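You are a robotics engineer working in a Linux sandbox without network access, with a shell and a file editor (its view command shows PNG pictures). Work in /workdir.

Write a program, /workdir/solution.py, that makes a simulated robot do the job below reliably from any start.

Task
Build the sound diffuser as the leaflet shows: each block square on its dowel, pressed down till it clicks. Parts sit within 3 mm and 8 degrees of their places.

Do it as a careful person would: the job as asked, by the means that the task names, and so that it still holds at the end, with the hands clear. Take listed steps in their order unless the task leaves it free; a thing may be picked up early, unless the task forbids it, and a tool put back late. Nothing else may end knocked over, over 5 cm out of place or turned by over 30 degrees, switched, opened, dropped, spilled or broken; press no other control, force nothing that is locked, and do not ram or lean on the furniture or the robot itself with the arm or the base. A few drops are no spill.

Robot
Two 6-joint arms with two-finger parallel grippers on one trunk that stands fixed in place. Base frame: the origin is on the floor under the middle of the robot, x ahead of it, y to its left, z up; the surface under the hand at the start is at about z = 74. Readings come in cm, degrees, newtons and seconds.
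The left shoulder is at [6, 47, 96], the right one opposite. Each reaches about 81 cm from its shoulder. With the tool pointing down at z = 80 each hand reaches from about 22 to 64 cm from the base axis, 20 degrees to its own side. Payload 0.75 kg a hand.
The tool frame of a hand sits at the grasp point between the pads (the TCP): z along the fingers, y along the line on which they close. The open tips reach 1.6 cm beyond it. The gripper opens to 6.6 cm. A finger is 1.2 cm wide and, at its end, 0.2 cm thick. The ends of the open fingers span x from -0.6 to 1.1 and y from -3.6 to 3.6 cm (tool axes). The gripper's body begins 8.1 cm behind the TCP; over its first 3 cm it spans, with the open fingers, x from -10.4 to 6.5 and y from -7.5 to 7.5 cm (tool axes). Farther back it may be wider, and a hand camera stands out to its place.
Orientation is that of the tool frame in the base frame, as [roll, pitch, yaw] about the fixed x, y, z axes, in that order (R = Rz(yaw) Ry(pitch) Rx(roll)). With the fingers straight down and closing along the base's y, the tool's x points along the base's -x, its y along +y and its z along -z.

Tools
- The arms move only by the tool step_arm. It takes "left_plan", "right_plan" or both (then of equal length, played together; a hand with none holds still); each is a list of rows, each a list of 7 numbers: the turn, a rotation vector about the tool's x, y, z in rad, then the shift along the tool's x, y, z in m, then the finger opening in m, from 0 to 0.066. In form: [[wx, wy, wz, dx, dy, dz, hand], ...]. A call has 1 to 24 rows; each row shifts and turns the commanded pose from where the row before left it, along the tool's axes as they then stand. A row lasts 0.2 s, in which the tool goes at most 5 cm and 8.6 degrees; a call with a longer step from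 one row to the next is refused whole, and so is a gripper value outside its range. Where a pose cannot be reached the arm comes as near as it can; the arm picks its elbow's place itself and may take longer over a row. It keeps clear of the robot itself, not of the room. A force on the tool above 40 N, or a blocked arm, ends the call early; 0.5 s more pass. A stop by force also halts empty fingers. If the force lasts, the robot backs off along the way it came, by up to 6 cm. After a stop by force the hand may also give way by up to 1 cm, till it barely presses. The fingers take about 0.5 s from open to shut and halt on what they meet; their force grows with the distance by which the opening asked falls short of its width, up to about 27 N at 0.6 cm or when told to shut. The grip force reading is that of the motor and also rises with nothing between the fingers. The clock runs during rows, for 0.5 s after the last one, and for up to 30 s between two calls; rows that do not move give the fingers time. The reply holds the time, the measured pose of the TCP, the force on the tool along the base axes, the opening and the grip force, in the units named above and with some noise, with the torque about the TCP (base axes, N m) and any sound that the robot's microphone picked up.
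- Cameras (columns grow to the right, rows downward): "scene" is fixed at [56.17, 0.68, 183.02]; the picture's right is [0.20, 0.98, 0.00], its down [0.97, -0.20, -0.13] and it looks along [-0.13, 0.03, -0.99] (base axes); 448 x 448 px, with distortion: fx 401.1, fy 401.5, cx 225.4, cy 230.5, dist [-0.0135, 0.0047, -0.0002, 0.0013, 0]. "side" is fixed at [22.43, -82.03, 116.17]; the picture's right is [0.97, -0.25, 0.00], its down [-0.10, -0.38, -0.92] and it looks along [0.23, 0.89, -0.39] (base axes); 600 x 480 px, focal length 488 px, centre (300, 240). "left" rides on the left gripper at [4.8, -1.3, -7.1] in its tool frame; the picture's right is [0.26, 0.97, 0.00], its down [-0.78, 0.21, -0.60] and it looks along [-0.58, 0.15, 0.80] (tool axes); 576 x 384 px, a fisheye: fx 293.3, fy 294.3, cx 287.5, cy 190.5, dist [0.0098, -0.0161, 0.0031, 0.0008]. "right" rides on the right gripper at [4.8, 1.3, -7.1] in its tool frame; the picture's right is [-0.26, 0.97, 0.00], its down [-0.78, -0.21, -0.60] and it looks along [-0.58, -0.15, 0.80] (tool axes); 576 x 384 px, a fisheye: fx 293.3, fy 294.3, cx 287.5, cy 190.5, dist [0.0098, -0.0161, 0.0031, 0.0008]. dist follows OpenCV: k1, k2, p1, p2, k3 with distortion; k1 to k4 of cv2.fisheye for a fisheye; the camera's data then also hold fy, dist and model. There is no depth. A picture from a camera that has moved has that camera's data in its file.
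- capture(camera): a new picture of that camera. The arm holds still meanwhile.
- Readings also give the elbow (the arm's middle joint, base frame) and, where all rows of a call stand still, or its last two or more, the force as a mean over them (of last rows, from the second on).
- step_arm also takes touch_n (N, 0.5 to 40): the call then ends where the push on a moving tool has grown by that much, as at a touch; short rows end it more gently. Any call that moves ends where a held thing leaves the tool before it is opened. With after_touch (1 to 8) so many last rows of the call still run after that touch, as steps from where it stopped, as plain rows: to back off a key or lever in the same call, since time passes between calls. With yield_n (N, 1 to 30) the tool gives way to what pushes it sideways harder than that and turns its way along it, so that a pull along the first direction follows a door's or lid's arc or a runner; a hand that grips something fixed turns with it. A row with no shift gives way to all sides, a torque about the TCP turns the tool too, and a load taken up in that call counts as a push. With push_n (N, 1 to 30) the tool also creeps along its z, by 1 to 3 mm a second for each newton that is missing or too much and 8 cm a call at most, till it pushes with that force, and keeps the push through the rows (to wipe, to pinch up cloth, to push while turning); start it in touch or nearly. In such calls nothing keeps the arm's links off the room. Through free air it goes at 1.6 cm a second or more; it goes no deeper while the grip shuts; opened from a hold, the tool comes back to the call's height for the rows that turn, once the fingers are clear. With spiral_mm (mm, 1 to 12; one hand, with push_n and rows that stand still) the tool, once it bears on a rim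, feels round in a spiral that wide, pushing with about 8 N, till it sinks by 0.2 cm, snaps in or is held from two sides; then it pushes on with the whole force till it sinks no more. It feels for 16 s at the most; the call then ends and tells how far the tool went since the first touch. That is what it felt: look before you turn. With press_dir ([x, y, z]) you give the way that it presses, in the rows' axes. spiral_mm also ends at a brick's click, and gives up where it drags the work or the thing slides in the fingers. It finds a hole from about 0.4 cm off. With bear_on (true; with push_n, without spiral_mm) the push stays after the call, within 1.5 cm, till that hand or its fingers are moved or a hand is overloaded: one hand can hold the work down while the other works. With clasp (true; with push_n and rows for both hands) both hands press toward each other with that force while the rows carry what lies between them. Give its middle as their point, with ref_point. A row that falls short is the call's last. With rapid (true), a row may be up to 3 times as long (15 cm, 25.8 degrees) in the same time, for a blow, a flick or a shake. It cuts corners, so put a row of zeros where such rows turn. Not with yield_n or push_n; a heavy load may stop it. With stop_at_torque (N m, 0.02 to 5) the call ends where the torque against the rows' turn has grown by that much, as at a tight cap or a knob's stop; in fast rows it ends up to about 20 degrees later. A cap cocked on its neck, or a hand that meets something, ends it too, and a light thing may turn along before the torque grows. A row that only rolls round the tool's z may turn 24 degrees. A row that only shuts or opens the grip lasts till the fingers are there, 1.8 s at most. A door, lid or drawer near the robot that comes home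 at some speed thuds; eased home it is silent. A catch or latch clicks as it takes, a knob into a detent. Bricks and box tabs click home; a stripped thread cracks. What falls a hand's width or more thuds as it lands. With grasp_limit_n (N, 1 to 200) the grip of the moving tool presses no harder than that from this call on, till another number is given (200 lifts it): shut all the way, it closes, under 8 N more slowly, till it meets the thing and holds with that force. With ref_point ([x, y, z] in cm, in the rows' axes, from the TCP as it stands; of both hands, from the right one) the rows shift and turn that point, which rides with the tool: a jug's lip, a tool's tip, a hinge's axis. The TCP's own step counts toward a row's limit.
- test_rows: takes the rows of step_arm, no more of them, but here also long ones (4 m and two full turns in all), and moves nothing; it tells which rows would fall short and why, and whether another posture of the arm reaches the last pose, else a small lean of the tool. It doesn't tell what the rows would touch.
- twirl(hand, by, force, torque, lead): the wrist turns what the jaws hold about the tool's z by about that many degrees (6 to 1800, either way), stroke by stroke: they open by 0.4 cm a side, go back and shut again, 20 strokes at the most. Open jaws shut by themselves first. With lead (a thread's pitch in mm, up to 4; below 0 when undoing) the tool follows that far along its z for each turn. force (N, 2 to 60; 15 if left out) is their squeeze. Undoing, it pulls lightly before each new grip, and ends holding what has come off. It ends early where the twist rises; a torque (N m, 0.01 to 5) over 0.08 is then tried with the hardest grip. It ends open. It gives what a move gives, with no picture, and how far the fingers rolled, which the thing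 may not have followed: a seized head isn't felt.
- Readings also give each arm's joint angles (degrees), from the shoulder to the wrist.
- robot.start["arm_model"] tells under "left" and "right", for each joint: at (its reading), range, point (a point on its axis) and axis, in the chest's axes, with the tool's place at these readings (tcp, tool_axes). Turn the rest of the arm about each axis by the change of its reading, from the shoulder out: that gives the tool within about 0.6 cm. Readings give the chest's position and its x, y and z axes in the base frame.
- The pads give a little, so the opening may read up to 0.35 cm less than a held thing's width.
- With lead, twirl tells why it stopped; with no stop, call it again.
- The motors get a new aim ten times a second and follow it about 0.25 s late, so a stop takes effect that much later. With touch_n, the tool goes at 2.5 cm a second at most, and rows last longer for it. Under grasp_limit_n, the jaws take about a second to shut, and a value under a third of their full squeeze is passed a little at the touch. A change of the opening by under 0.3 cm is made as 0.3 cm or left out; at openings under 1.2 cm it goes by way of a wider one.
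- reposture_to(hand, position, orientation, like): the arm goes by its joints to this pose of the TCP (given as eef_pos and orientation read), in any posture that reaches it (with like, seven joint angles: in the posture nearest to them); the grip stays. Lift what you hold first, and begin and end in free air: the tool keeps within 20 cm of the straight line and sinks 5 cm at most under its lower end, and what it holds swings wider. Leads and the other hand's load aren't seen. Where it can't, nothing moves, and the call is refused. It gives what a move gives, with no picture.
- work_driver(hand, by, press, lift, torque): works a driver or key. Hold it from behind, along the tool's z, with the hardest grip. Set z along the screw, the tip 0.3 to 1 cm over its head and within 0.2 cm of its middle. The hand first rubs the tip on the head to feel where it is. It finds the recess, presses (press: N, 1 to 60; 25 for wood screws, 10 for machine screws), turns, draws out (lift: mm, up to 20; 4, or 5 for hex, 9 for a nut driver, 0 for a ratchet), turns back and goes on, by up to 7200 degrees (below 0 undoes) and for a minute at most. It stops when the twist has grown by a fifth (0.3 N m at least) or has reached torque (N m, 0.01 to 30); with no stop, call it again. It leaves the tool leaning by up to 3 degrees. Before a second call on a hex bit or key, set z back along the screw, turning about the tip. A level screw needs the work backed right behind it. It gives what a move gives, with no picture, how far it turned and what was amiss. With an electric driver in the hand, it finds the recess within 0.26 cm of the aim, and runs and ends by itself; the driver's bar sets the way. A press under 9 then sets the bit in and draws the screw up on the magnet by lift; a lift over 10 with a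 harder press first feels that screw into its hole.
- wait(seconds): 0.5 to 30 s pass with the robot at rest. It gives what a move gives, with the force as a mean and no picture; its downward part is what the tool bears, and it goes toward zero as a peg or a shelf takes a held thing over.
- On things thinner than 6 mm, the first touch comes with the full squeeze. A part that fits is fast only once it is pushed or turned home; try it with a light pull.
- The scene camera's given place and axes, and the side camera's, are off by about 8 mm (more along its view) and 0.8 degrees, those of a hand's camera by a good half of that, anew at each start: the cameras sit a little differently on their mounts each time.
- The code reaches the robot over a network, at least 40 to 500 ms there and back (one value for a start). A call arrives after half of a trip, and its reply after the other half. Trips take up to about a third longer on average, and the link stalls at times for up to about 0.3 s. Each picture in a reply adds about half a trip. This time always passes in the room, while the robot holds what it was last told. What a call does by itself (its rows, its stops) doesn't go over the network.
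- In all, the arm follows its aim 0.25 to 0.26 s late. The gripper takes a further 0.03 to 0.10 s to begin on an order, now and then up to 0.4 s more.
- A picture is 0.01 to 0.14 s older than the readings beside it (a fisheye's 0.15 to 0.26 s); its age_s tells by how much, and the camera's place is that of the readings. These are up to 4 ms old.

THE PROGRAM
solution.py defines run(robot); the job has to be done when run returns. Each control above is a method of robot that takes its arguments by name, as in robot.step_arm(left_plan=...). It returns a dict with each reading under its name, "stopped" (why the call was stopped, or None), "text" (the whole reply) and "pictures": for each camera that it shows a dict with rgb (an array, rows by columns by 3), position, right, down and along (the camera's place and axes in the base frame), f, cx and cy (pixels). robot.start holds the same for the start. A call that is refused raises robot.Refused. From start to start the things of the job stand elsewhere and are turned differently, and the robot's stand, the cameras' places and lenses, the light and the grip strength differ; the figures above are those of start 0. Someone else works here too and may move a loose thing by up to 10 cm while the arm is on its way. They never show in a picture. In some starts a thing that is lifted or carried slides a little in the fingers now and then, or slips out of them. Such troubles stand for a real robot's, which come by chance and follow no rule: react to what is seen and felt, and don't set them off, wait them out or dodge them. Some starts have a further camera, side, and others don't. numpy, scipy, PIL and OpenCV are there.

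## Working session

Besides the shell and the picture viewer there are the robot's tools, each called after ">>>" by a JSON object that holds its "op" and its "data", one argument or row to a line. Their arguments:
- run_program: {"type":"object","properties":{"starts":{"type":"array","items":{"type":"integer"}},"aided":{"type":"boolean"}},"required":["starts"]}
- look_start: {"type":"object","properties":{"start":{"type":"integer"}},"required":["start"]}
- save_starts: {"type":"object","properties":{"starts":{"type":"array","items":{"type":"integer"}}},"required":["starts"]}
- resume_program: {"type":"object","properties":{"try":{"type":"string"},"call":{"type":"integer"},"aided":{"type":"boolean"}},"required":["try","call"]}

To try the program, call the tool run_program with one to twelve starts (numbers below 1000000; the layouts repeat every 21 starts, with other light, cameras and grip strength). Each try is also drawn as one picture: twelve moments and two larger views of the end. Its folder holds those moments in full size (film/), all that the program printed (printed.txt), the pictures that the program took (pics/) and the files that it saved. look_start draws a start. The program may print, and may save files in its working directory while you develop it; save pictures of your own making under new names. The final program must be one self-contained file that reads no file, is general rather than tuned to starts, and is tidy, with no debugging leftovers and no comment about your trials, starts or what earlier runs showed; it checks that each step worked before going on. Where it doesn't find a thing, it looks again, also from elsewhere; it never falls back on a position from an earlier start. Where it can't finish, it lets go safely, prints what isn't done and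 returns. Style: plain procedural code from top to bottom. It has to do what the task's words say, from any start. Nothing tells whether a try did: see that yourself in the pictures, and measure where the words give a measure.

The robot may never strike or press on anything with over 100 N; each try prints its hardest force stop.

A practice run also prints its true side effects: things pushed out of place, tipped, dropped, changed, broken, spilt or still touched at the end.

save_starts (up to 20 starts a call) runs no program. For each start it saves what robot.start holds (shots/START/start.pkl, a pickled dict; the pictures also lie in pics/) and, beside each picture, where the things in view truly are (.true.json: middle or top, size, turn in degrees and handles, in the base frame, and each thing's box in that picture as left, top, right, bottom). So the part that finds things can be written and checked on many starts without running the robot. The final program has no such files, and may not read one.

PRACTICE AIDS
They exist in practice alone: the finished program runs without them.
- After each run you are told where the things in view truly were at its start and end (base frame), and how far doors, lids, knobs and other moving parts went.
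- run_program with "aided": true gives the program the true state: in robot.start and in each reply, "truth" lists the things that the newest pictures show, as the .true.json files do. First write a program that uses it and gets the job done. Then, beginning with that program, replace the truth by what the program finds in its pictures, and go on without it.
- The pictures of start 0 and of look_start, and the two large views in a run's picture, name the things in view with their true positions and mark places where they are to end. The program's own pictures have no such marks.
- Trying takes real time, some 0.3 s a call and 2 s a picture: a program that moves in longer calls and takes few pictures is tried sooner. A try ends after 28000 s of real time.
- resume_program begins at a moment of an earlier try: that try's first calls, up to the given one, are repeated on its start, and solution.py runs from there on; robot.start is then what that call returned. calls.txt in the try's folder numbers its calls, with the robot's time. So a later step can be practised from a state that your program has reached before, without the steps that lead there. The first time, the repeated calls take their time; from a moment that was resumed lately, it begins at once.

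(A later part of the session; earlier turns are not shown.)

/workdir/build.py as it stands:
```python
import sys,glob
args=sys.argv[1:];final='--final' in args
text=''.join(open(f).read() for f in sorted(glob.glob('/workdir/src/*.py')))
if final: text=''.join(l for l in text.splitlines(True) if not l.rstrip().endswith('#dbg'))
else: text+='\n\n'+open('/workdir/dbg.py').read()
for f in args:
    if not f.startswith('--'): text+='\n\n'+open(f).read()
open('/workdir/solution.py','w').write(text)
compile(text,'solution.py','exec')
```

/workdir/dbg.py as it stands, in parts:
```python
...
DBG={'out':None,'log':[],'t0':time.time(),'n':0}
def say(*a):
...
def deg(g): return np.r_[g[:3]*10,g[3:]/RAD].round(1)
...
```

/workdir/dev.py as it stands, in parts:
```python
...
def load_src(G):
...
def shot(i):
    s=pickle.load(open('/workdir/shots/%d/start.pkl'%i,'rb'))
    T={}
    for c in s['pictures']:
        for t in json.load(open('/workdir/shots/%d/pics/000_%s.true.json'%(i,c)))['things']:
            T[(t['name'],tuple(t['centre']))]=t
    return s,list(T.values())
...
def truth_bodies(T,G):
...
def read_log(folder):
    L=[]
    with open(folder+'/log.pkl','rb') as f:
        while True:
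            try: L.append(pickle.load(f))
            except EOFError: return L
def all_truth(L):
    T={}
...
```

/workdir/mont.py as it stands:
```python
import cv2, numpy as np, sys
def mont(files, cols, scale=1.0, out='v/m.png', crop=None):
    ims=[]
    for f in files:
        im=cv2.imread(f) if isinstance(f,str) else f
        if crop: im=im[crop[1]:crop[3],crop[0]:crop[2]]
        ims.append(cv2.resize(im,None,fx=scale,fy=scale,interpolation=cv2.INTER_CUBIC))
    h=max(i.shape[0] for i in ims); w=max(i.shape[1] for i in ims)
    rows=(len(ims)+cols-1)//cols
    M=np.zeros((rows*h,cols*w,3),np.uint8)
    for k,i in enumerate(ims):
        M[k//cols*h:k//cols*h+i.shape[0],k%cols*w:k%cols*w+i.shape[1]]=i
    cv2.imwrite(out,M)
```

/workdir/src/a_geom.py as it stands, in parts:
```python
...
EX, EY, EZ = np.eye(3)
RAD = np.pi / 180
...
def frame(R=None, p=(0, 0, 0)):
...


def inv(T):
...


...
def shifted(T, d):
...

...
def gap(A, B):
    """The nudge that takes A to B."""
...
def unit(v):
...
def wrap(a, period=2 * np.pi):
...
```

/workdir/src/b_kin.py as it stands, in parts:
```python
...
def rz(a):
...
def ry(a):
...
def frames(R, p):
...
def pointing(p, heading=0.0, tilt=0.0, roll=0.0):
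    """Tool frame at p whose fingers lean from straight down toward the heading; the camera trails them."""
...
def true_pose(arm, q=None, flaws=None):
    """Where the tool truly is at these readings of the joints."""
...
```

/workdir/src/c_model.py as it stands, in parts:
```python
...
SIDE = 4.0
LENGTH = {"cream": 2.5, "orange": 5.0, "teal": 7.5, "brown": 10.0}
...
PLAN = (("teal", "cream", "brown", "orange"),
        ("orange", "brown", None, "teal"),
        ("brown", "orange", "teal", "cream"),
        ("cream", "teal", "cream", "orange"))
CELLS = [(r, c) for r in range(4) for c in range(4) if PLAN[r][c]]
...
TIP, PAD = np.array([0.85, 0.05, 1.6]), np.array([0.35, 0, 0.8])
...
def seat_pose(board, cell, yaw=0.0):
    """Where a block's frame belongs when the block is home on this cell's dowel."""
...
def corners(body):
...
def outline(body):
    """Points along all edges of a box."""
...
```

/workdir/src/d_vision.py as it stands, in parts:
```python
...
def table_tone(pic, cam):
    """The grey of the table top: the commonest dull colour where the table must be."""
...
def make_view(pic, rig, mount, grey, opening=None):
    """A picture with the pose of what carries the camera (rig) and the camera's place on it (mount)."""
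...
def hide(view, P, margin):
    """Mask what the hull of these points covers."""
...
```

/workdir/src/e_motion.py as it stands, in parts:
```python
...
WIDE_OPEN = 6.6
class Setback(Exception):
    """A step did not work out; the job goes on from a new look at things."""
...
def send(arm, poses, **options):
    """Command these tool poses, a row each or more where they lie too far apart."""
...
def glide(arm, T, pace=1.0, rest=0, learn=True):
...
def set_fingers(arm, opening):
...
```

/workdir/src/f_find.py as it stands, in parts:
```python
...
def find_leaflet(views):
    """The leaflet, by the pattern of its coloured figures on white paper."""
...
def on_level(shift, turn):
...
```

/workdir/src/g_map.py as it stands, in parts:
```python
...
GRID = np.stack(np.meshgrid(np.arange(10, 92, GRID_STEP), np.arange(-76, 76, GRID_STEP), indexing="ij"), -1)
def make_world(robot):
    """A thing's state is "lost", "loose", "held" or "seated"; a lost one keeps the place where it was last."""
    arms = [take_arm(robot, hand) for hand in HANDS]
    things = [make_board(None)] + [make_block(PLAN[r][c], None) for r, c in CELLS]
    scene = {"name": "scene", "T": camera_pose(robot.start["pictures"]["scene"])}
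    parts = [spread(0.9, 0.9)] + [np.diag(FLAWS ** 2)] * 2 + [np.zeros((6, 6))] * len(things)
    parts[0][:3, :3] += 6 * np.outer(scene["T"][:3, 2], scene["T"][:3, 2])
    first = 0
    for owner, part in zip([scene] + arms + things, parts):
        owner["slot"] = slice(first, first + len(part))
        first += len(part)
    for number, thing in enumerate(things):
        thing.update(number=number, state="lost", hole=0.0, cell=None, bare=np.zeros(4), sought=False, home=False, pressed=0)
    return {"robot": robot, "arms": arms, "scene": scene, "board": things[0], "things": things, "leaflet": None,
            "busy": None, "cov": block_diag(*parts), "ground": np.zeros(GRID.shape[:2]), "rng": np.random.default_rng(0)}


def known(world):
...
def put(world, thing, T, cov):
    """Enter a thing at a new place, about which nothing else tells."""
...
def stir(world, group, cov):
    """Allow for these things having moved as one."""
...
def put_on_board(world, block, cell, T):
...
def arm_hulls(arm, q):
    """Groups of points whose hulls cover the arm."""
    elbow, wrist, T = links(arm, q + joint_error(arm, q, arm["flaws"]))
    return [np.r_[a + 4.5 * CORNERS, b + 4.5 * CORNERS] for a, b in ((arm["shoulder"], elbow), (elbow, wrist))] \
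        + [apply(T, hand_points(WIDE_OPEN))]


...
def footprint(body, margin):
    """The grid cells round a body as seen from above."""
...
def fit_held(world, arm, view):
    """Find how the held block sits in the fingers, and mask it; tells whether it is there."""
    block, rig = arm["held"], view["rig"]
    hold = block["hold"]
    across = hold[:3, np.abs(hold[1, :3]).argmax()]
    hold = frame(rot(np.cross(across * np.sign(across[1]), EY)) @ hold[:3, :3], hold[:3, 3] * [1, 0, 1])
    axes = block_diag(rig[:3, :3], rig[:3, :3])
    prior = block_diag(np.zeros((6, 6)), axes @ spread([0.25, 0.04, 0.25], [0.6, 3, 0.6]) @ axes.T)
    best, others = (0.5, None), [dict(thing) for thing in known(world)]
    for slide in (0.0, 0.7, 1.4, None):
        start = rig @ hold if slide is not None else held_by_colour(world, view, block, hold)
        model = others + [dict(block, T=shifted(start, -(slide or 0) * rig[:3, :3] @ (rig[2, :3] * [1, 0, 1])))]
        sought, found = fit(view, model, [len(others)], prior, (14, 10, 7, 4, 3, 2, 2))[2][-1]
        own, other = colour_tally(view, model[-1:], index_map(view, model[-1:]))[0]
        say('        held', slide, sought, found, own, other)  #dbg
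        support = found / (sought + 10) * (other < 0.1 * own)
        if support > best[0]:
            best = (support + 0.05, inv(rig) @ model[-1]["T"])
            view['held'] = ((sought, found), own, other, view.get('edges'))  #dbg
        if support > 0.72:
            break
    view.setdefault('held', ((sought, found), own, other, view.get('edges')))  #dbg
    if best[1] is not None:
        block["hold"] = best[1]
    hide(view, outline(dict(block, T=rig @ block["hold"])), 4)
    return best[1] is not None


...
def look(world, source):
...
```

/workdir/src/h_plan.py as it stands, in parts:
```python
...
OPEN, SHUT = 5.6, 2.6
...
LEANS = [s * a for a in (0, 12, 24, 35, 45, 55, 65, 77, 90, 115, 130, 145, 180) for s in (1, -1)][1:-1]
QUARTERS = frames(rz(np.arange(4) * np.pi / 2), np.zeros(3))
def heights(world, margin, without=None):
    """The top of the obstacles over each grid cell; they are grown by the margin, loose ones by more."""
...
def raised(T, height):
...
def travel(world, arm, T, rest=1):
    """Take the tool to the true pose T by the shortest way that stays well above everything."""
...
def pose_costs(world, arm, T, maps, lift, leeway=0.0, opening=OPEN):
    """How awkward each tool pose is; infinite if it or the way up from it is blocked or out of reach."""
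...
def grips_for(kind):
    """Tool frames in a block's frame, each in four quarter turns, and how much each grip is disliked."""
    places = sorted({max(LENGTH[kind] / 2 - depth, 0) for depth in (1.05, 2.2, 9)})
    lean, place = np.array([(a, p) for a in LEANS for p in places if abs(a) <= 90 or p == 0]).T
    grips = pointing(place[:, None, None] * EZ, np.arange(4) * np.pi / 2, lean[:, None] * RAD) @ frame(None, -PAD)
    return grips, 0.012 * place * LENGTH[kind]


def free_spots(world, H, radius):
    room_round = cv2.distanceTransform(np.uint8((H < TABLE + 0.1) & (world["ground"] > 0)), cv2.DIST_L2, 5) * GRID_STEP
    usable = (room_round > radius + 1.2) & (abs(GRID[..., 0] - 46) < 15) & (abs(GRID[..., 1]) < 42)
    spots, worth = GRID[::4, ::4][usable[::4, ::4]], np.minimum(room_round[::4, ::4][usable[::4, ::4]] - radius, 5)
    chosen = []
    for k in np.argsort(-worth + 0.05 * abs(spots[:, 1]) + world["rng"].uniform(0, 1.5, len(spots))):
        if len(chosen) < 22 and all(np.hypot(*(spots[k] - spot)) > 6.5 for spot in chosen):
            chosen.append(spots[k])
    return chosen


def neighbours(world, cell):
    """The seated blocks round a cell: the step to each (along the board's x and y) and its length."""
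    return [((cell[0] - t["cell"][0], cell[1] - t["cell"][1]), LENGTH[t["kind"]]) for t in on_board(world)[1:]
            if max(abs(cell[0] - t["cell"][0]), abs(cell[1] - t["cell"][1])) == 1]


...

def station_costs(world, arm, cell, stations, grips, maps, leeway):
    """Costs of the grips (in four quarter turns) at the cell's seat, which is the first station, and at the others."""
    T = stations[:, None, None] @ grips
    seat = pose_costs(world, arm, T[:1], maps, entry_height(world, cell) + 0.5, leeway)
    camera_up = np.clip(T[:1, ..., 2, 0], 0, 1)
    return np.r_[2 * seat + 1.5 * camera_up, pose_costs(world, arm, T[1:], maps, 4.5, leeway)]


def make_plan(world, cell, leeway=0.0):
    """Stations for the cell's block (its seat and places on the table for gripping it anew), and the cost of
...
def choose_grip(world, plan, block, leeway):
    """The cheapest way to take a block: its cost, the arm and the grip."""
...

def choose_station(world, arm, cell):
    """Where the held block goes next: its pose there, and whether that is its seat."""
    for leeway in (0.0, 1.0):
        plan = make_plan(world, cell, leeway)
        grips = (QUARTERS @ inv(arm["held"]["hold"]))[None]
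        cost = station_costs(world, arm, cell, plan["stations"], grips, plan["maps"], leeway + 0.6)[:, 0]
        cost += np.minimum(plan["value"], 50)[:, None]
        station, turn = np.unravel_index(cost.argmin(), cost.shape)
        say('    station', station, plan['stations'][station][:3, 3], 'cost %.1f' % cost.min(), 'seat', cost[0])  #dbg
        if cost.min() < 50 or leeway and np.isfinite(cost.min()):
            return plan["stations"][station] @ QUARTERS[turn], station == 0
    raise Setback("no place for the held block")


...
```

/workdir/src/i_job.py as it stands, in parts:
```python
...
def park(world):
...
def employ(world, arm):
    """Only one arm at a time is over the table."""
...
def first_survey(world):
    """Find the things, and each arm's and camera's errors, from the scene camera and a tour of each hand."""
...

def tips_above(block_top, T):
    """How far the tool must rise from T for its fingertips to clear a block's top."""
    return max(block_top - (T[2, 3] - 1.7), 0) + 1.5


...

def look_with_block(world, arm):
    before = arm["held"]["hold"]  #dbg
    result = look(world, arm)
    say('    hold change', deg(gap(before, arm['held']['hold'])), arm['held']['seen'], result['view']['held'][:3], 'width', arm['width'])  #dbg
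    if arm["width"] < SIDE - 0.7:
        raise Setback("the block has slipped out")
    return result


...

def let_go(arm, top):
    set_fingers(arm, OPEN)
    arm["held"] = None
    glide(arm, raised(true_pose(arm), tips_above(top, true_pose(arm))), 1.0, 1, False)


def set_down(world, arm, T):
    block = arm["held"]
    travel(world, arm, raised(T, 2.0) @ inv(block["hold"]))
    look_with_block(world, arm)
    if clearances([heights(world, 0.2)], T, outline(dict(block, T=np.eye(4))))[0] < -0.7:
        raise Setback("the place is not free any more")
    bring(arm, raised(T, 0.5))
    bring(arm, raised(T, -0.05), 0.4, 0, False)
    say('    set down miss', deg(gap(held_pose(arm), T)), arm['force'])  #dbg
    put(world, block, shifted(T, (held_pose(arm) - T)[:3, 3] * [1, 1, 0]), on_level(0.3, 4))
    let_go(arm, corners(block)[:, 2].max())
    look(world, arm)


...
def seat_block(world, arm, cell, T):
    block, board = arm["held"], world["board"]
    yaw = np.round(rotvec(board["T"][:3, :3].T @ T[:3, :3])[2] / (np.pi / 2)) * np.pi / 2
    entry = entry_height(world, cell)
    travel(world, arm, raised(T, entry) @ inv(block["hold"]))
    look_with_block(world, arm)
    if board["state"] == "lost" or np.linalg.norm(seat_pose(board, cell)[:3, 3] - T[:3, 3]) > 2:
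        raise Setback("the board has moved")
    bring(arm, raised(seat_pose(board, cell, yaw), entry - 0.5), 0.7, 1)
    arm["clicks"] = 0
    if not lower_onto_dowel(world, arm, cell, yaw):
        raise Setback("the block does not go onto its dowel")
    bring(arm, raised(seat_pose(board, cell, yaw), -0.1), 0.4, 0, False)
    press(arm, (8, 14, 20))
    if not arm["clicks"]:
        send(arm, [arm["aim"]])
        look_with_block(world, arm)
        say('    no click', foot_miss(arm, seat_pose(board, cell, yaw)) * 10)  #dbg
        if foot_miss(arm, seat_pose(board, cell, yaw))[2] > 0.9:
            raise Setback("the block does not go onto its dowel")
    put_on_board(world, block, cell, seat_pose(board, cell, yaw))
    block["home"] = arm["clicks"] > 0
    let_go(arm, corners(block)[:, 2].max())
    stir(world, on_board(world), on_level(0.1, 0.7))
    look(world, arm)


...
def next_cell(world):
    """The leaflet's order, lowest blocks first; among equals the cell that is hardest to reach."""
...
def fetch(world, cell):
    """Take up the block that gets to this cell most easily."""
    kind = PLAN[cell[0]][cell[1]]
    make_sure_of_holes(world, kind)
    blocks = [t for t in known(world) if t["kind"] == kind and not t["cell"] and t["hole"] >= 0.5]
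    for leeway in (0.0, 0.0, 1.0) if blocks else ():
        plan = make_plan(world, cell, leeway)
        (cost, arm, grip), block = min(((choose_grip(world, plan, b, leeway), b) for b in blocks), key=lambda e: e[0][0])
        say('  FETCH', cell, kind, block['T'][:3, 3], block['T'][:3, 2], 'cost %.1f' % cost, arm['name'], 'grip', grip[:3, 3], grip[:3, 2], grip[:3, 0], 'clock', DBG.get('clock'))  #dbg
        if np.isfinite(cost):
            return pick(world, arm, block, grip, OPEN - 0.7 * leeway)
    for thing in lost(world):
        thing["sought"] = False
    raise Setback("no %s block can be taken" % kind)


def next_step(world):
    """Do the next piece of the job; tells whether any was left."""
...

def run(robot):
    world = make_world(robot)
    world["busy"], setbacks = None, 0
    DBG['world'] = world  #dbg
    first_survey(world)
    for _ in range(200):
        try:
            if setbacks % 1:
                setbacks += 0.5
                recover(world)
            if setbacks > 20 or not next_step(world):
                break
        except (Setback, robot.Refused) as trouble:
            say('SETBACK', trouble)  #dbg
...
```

```bash
cd /workdir; python3 - <<'E'
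p='src/h_plan.py';s=open(p).read()
s=s.replace('''    places = sorted({max(LENGTH[kind] / 2 - depth, 0) for depth in (1.05, 2.2, 9)})
    lean, place = np.array([(a, p) for a in LEANS for p in places if abs(a) <= 90 or p == 0]).T
    grips = pointing(place[:, None, None] * EZ, np.arange(4) * np.pi / 2, lean[:, None] * RAD) @ frame(None, -PAD)
    return grips, 0.012 * place * LENGTH[kind]
''','''    places = sorted({max(LENGTH[kind] / 2 - depth, 0) for depth in (1.05, 2.2, 9)})
    pairs = [(a, p) for a in LEANS for p in places if abs(a) <= 90 or p == 0]
    lean, place = np.array(pairs + [(a, 1.3 - LENGTH[kind] / 2) for a in LEANS if abs(a) >= 90 and LENGTH[kind] > SIDE]).T
    grips = pointing(place[:, None, None] * EZ, np.arange(4) * np.pi / 2, lean[:, None] * RAD) @ frame(None, -PAD)
    return grips, 0.012 * abs(place) * LENGTH[kind]


def askew_grips(block):
    """Tool frames whose fingers meet a block askew, which will do to haul it nearer, and their dislike."""
    R, half, poses, dislike = block["T"][:3, :3], block["half"], [], []
    up = abs(R[2]).argmax()
    place, flip, lean, cant, skew = (a.ravel() for a in np.meshgrid(
        [-1, 0, 1], [0, np.pi], np.arange(-54, 55, 13.5) * RAD, np.arange(-27, 28, 9) * RAD, np.arange(-22, 23, 11) * RAD))
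    for across in np.nonzero((np.arange(3) != up) & (half < SIDE / 2 + 0.1))[0]:
        along, z = 3 - up - across, R[:, up] * np.sign(R[2, up])
        spot = np.c_[place * (half[along] - 1.5), 0 * place, max(half[up] - 2, 0) + 0.8 * abs(cant)]
        turn = rz(skew + np.pi / 2) @ ry(cant) @ rz(-np.pi / 2)
        face = frame(np.c_[R[:, along], np.cross(z, R[:, along]), z], block["T"][:3, 3])
        poses.append(face @ frames(turn, spot) @ pointing(np.zeros(3), flip, lean) @ frame(None, -PAD - 0.4 * EZ))
        dislike.append(np.where(np.hypot(cant, skew) < 30 * RAD, 25 * (cant ** 2 + skew ** 2) + 0.3 * abs(place), np.inf))
    return np.concatenate(poses), np.concatenate(dislike)
''')
s=s.replace('''def station_costs(world, arm, cell, stations, grips, maps, leeway):''','''def station_costs(world, arm, cell, stations, grips, maps, leeway, opening=OPEN):''')
s=s.replace('''pose_costs(world, arm, T[1:], maps, 4.5, leeway)]''','''pose_costs(world, arm, T[1:], maps, 4.5, leeway, opening)]''')
s=s.replace('''def choose_station(world, arm, cell):
    """Where the held block goes next: its pose there, and whether that is its seat."""
    for leeway in (0.0, 1.0):
        plan = make_plan(world, cell, leeway)
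        grips = (QUARTERS @ inv(arm["held"]["hold"]))[None]
        cost = station_costs(world, arm, cell, plan["stations"], grips, plan["maps"], leeway + 0.6)[:, 0]
        cost += np.minimum(plan["value"], 50)[:, None]
''','''def choose_askew_grip(world, block):
    maps, (poses, dislike) = [heights(world, 0.15, block), heights(world, 1.0, block)], askew_grips(block)
    cost = np.array([pose_costs(world, arm, poses, maps, 4.5, 0.7, WIDE_OPEN) + dislike for arm in world["arms"]])
    hand, k = np.unravel_index(cost.argmin(), cost.shape)
    return cost.min(), world["arms"][hand], inv(block["T"]) @ poses[k]


def choose_station(world, arm, cell, may_seat=True):
    """Where the held block goes next: its pose there, and whether that is its seat."""
    block = arm["held"]
    for leeway in (0.0, 1.0):
        plan = make_plan(world, cell, leeway)
        grips, opening = (QUARTERS @ inv(block["hold"]))[None], WIDE_OPEN if block["askew"] else OPEN
        cost = station_costs(world, arm, cell, plan["stations"], grips, plan["maps"], leeway + 0.6, opening)[:, 0]
        cost += np.minimum(plan["value"], 50)[:, None]
        if block["askew"]:
            cost[(plan["stations"][:, None] @ QUARTERS)[..., 2, :3] @ block["T"][2, :3] < 0.7] = np.inf
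        if block["askew"] or not may_seat:
            cost[0] = np.inf
''')
open(p,'w').write(s)

p='src/g_map.py';s=open(p).read()
s=s.replace('''    hold = block["hold"]
    across =''','''    hold = block["hold"]
    if block["askew"]:
        hide(view, outline(dict(block, T=rig @ hold, half=block["half"] + 0.7)), 4)
        view['held'] = (0, 0, 0, None)  #dbg
        return False
    across =''')
s=s.replace('sought=False, home=False, pressed=0)','sought=False, askew=False,\n                     home=False, pressed=0)')
open(p,'w').write(s)

p='src/i_job.py';s=open(p).read()
a=s.index('def tips_above(');b=s.index('def look_with_block(')
s=s[:a]+'''def drawn_back(T, block):
    """The tool pose T, drawn up between its open fingers till their tips clear the block."""
    way = unit(EZ - T[2, 1] * T[:3, 1])
    return shifted(T, way * (max((corners(block) @ way).max() - T[:3, 3] @ way + 1.7, 0) + 1.5))


def pick(world, arm, block, grip, opening, askew=False):
    employ(world, arm)
    arm["opening"], planned = opening, block["T"]
    travel(world, arm, drawn_back(block["T"] @ grip, block))
    for _ in range(3):
        stir(world, [block], on_level(0.25, 4))
        result = look(world, arm)
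        moved = gap(planned, block["T"])
        if block["state"] != "loose" or np.linalg.norm(moved[:3]) > 2.5 or np.linalg.norm(moved[3:]) > 0.4:
            raise Setback("the %s block is not as it was" % block["kind"])
        miss = gap(true_pose(arm), drawn_back(block["T"] @ grip, block))
        say('    hover miss', deg(miss), 'moved', deg(moved), block['number'] in result['right'])  #dbg
        if np.linalg.norm(miss[:2]) < 0.5 and np.linalg.norm(miss[3:]) < 4 * RAD:
            break
        glide(arm, drawn_back(block["T"] @ grip, block), 1.0, 1)
    glide(arm, block["T"] @ grip, 1.0)
    if gap(true_pose(arm), block["T"] @ grip)[2] < -0.7:
        raise Setback("the fingers met something")
    say('    grip miss', deg(gap(true_pose(arm), block['T'] @ grip)), arm['force'])  #dbg
    set_fingers(arm, SHUT)
    send(arm, [arm["aim"]])
    if not SIDE - 0.55 < arm["width"] < SIDE + (1.8 if askew else 0.35):
        raise Setback("the fingers did not close on the block")
    block.update(state="held", hold=inv(true_pose(arm)) @ block["T"], seen=True, askew=askew)
    arm["held"] = block
    glide(arm, raised(true_pose(arm), 3.0), 1.0, 1)
    look_with_block(world, arm)


'''+s[b:]
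s=s.replace('''def let_go(arm, top):
    set_fingers(arm, OPEN)
    arm["held"] = None
    glide(arm, raised(true_pose(arm), tips_above(top, true_pose(arm))), 1.0, 1, False)
''','''def let_go(arm):
    block, arm["held"] = arm["held"], None
    set_fingers(arm, WIDE_OPEN if block["askew"] else OPEN)
    glide(arm, drawn_back(true_pose(arm), block), 1.0, 1, False)
''')
s=s.replace('let_go(arm, corners(block)[:, 2].max())','let_go(arm)')
s=s.replace('''[1, 1, 0]), on_level(0.3, 4))''','''[1, 1, 0]), on_level(0.8, 15) if block["askew"] else on_level(0.3, 4))''')
s=s.replace('''            return pick(world, arm, block, grip, OPEN - 0.7 * leeway)
''','''            return pick(world, arm, block, grip, OPEN - 0.7 * leeway)
    for block in [t for t in known(world) if t["kind"] == kind and not t["cell"]]:
        cost, arm, grip = choose_askew_grip(world, block)
        say('  HAUL', block['T'][:3, 3], block['T'][:3, 2], 'cost %.1f' % cost, arm['name'], 'grip', grip[:3, 3], grip[:3, 2], grip[:3, 1])  #dbg
        if np.isfinite(cost):
            return pick(world, arm, block, grip, WIDE_OPEN, True)
''')
s=s.replace('for leeway in (0.0, 0.0, 1.0) if blocks else ():','for leeway in (0.0, 1.0) if blocks else ():')
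a=s.index('def run(robot):')
s=s[:a]+'''def put_away(world):
    arm = world["busy"]
    if arm and arm["held"]:
        set_down(world, arm, choose_station(world, arm, next_cell(world), False)[0])
    park(world)
    return True


def attempt(step, world):
    """A step's result; None after a setback, from which the arm then recovers."""
    for action in (step, recover, recover):
        try:
            result = action(world)
            return result if action is step else None
        except (Setback, world["robot"].Refused) as trouble:
            say('SETBACK', trouble, DBG.get('clock'))  #dbg
            DBG['setbacks'] = DBG.get('setbacks', 0) + 1  #dbg
    return None


def blocks_home(world):
    return [thing["cell"] for thing in world["things"] if thing["home"]]


def run(robot):
    world = make_world(robot)
    DBG['world'] = world  #dbg
    first_survey(world)
    fruitless = 0
    while fruitless < 20:
        before = len(blocks_home(world))
        if attempt(next_step, world) is False:
            break
        fruitless = 0 if len(blocks_home(world)) > before else fruitless + 1
    for _ in range(3):
        if attempt(put_away, world):
            break
    look(world, world["scene"])  #dbg
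    for cell in CELLS:
        if cell not in blocks_home(world):
            print("not done: the %s block in row %d, column %d" % (PLAN[cell[0]][cell[1]], cell[0] + 1, cell[1] + 1))
    print("home", len(blocks_home(world)), "setbacks", DBG.get('setbacks'), "clock", DBG["clock"], "looks", DBG.get("n"))  #dbg
'''
open(p,'w').write(s)
E
python3 build.py; cat > t23.py <<'E'
# planner-only simulation on all layouts
from dev import *
import sys,time
load_src(globals())
def layout(i):
    if i<20: return shot(i)
    L=read_log('runs/011_start41');return [l for l in L if 'start' in l][0]['start'],all_truth(L)
class R: pass
for i in map(int,sys.argv[1:]):
    s,T=layout(i);r=R();r.start=s;w=make_world(r);B=truth_bodies(T,globals());t0=time.time()
    if len(B)!=16: print('only',len(B))
    for b in B:
        c=[t for t in w['things'] if t['kind']==b['kind'] and t['state']=='lost']
        if c: put(w,c[0],b['T'],0);c[0]['hole']=2
    for a in w['arms']: a['park']=pointing([26,50*np.sign(a['shoulder'][1]),105])
    pic=s['pictures']['scene'];v=make_view(pic,w['scene']['T'],np.eye(4),table_tone(pic,w['scene']['T']));w['leaflet']=find_leaflet([v])
    w['ground'][:]=-3;w['ground'][(GRID[...,0]>26)&(GRID[...,1]>-42)&(GRID[...,1]<52)]=3
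    for b in B: cv2.fillConvexPoly(w['ground'],footprint(b,2.5),3)
    msg='';steps=0
    while next_cell(w) and steps<60:
        steps+=1;cell=next_cell(w);kind=PLAN[cell[0]][cell[1]];blocks=[t for t in known(w) if t['kind']==kind and not t['cell']];askew=False
        if not blocks: msg+=' NOBLOCK';break
        for lee in (0.,1.):
            plan=make_plan(w,cell,lee)
            (cost,arm,grip),b=min(((choose_grip(w,plan,b,lee),b) for b in blocks),key=lambda e:e[0][0])
            if np.isfinite(cost): break
        else:
            for b in blocks:
                cost,arm,grip=choose_askew_grip(w,b);askew=True
                if np.isfinite(cost): break
            else: msg+=' STUCK %s %s onward %.1f'%(cell,[(b['T'][:3,3],b['T'][:3,2]) for b in blocks],plan['onward'].min());break
            msg+=' <haul %s %.1f cant %.0f>'%(b['T'][:2,3],cost,np.degrees(np.arcsin((b['T']@grip)[2,1])))
        b.update(state='held',hold=inv(grip),askew=askew);arm['held']=b
        try: T_,seat=choose_station(w,arm,cell)
        except Setback: msg+=' NOPLACE';break
        arm['held']=None
        if seat: put_on_board(w,b,cell,T_);msg+=' %s%s%.0f'%(kind[0],'!'*int(lee),np.degrees(np.arccos(-(T_@grip)[2,2])))
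        else: put(w,b,T_,0);msg+=' .'+'!'*int(lee)
    print(i,'leaflet',w['leaflet']['foot'][:2,3],'steps',steps,'%.0fs'%(time.time()-t0),msg,flush=True)
E
(python3 t23.py 0 1 2 3 4 5 6 7 8 9 10 > v/p1.txt 2>&1 & python3 t23.py 11 12 13 14 15 16 17 18 19 20 > v/p2.txt 2>&1; wait); cat v/p1.txt v/p2.txt
```

```text
0 leaflet [66.48  1.93] steps 24 6s  c24 c12 c12 . c24 o45 . o45 o55 . o45 t45 . t45 .! t45 <haul [61.1 10.5] 3.3 cant 18> .! t45 . b45 . b45 . b45
1 leaflet [64.79 -3.23] steps 23 6s  c12 c0 c0 c0 o55 . o45 . o45 . o35 t45 . t45 . t45 . t45 b35 . b35 . b45
2 leaflet [66.27  6.19] steps 22 5s  c24 c24 c24 . c0 o45 . o45 . o45 . o45 t55 t65 t45 . t45 b35 . b45 . b45
3 leaflet [66.05 -1.68] steps 21 5s  c24 c12 c24 c35 o45 . o45 o65 . o55 . t12 t55 . t45 .! t45 b55 b45 <haul [70.3 27.2] 5.4 cant -18> .! b45
4 leaflet [67.12  5.84] steps 19 4s  c24 c24 c24 . c0 o45 o45 o35 . o45 t24 t45 t55 . t45 b55 b65 . b55
5 leaflet [62.52 -1.98] steps 26 6s  c45 c12 c0 . . . c45 o45 . o24 o45 . o12 . t45 t45 . t45 <haul [66.1 30.2] 1.0 cant 9> .! . t12 . b45 b55 . b24
6 leaflet [65.37  6.58] steps 24 6s  c24 c24 c24 . c0 o45 . o45 . o45 . o45 t55 . t45 . t45 . t45 b45 . b45 . b45
7 leaflet [65.22  5.94] steps 19 5s  c24 c24 c24 c24 o55 o55 . o45 . o45 t45 t45 t65 t65 b35 . b45 . b45
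8 leaflet [67.43  6.63] steps 19 5s  c24 c24 c0 . c0 o45 . o45 o65 <haul [ 73.8 -19.5] 3.0 cant 0> .! o55 t45 t45 t55 t55 b45 b45 . b45
9 leaflet [66.16 -2.09] steps 20 5s  c45 c0 c0 .! c0 o55 . o45 o65 . o35 t35 t55 t55 . t12 b45 b45 . b45
10 leaflet [64.91 13.01] steps 25 6s  c12 c12 c0 .! c12 o55 . o45 . o45 <haul [60.8 13.9] 3.6 cant -9> .! o45 . t0 t55 . t45 . t45 . b0 . b45 . b45
11 leaflet [66.29  7.11] steps 20 5s  c24 c24 c0 . c0 o55 o65 . o45 . o45 t45 t65 t55 . t45 b35 b45 . b45
12 leaflet [63.79 -6.21] steps 23 6s  c45 c0 c0 c0 o45 . o55 . o45 . o55 t65 t65 . t45 . . t12 b55 . b45 . b45
13 leaflet [62.63 -8.12] steps 20 5s  c35 c12 c0 c0 o35 o55 . o45 . o45 t45 t45 . t0 . . t12 b45 b45 b55
14 leaflet [66.66 -4.55] steps 20 5s  c24 c0 c0 c35 o45 o65 . o45 . o45 t45 t45 . t12 .! t12 b45 b45 <haul [72.9 29.4] 4.2 cant -18> .! b45
15 leaflet [68.43  7.77] steps 19 5s  c12 c12 c12 c35 o55 o45 o55 . o45 t45 t55 . t35 .! t45 b24 b12 <haul [ 67.7 -18.8] 2.8 cant -9> .! b45
16 leaflet [60.88  0.7 ] steps 16 3s  c24 c0 c0 c24 o45 o55 o55 o55 t65 t45 . t45 t65 b45 b45 b45
17 leaflet [63.04 -5.36] steps 19 5s  c35 c12 c12 c0 o55 o55 o55 . o45 t65 t35 . t45 . t45 b45 b45 <haul [66.6 29.4] 1.7 cant 9> .! b45
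18 leaflet [63.38  4.66] steps 22 6s  c12 c35 c35 . . c24 o35 o45 o45 . o45 t45 . t0 t65 . t45 b35 . b45 .! b45
19 leaflet [65.51 13.68] steps 22 6s  c12 c0 c24 . c0 . o24 . o45 . o45 <haul [71.3 41.9] 2.8 cant 18> .! o45 t55 t65 . t12 . t45 b45 b55 b65
20 leaflet [65.07 -3.67] steps 22 6s  c45 c0 c0 c0 o45 . o55 . o45 <haul [65.  22.5] 2.5 cant -18> .! o45 t65 t45 . t0 <haul [ 69.5 -31.4] 2.7 cant -18> .! . t12 . b45 b45 b55
```

```bash
cd /workdir; cat > ev.py <<'E'
from dev import *
import sys,os,re,collections
load_src(globals())
for F in sys.argv[1:]:
    out=open(F+'/out.txt').read() if os.path.exists(F+'/out.txt') else ''
    pr=open(F+'/printed.txt').read().strip().split('\n') if os.path.exists(F+'/printed.txt') else ['']
    msg=''
    if os.path.exists(F+'/log.pkl'):
        L=[l for l in read_log(F) if l['what']=='look' and l['truth']]
        if L:
            B=truth_bodies(L[-1]['truth'],globals());n=0;worst=np.zeros(3)
            if B and B[0]['kind']=='board':
                for c in CELLS:
                    S=seat_pose(B[0],c)
                    for b in B[1:]:
                        d=b['T'][:3,3]-S[:3,3]
                        if b['kind']==PLAN[c[0]][c[1]] and np.linalg.norm(d)<1.6:
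                            n+=1;worst=np.maximum(worst,[np.hypot(*d[:2])*10,abs(d[2])*10,abs(wrap(np.arctan2(b['T'][1,0],b['T'][0,0])-np.arctan2(S[1,0],S[0,0]),np.pi/2))/RAD])
                B0=truth_bodies(L[0]['truth'],globals())
                msg='true %d worst %s board moved %s'%(n,worst.round(1),deg(gap(B0[0]['T'],B[0]['T']))[[0,1,5]])
    sb=collections.Counter(re.sub(r' [\d.]+$','',l[8:])[:60] for l in out.split('\n') if l.startswith('SETBACK'))
    print(F[5:],'|',pr[-1][:100],'|',msg,'| slips',out.count('left the tool'),'hauls',out.count('HAUL'),'seeks',out.count('SEEK'),'noclick',out.count('no click'))
    if sb: print('      ',dict(sb))
E
python3 ev.py runs/012_start21
```

```text
012_start21 | seated 10 setbacks 21.0 clock 796.9 looks 159 | true 10 worst [0.8 0.5 1. ] board moved [-7.  2.  0.] | slips 1 hauls 0 seeks 2 noclick 0
       {'the block does not go onto its dowel': 1, 'the left arm was stopped': 1, 'no teal block can be taken': 19}
```

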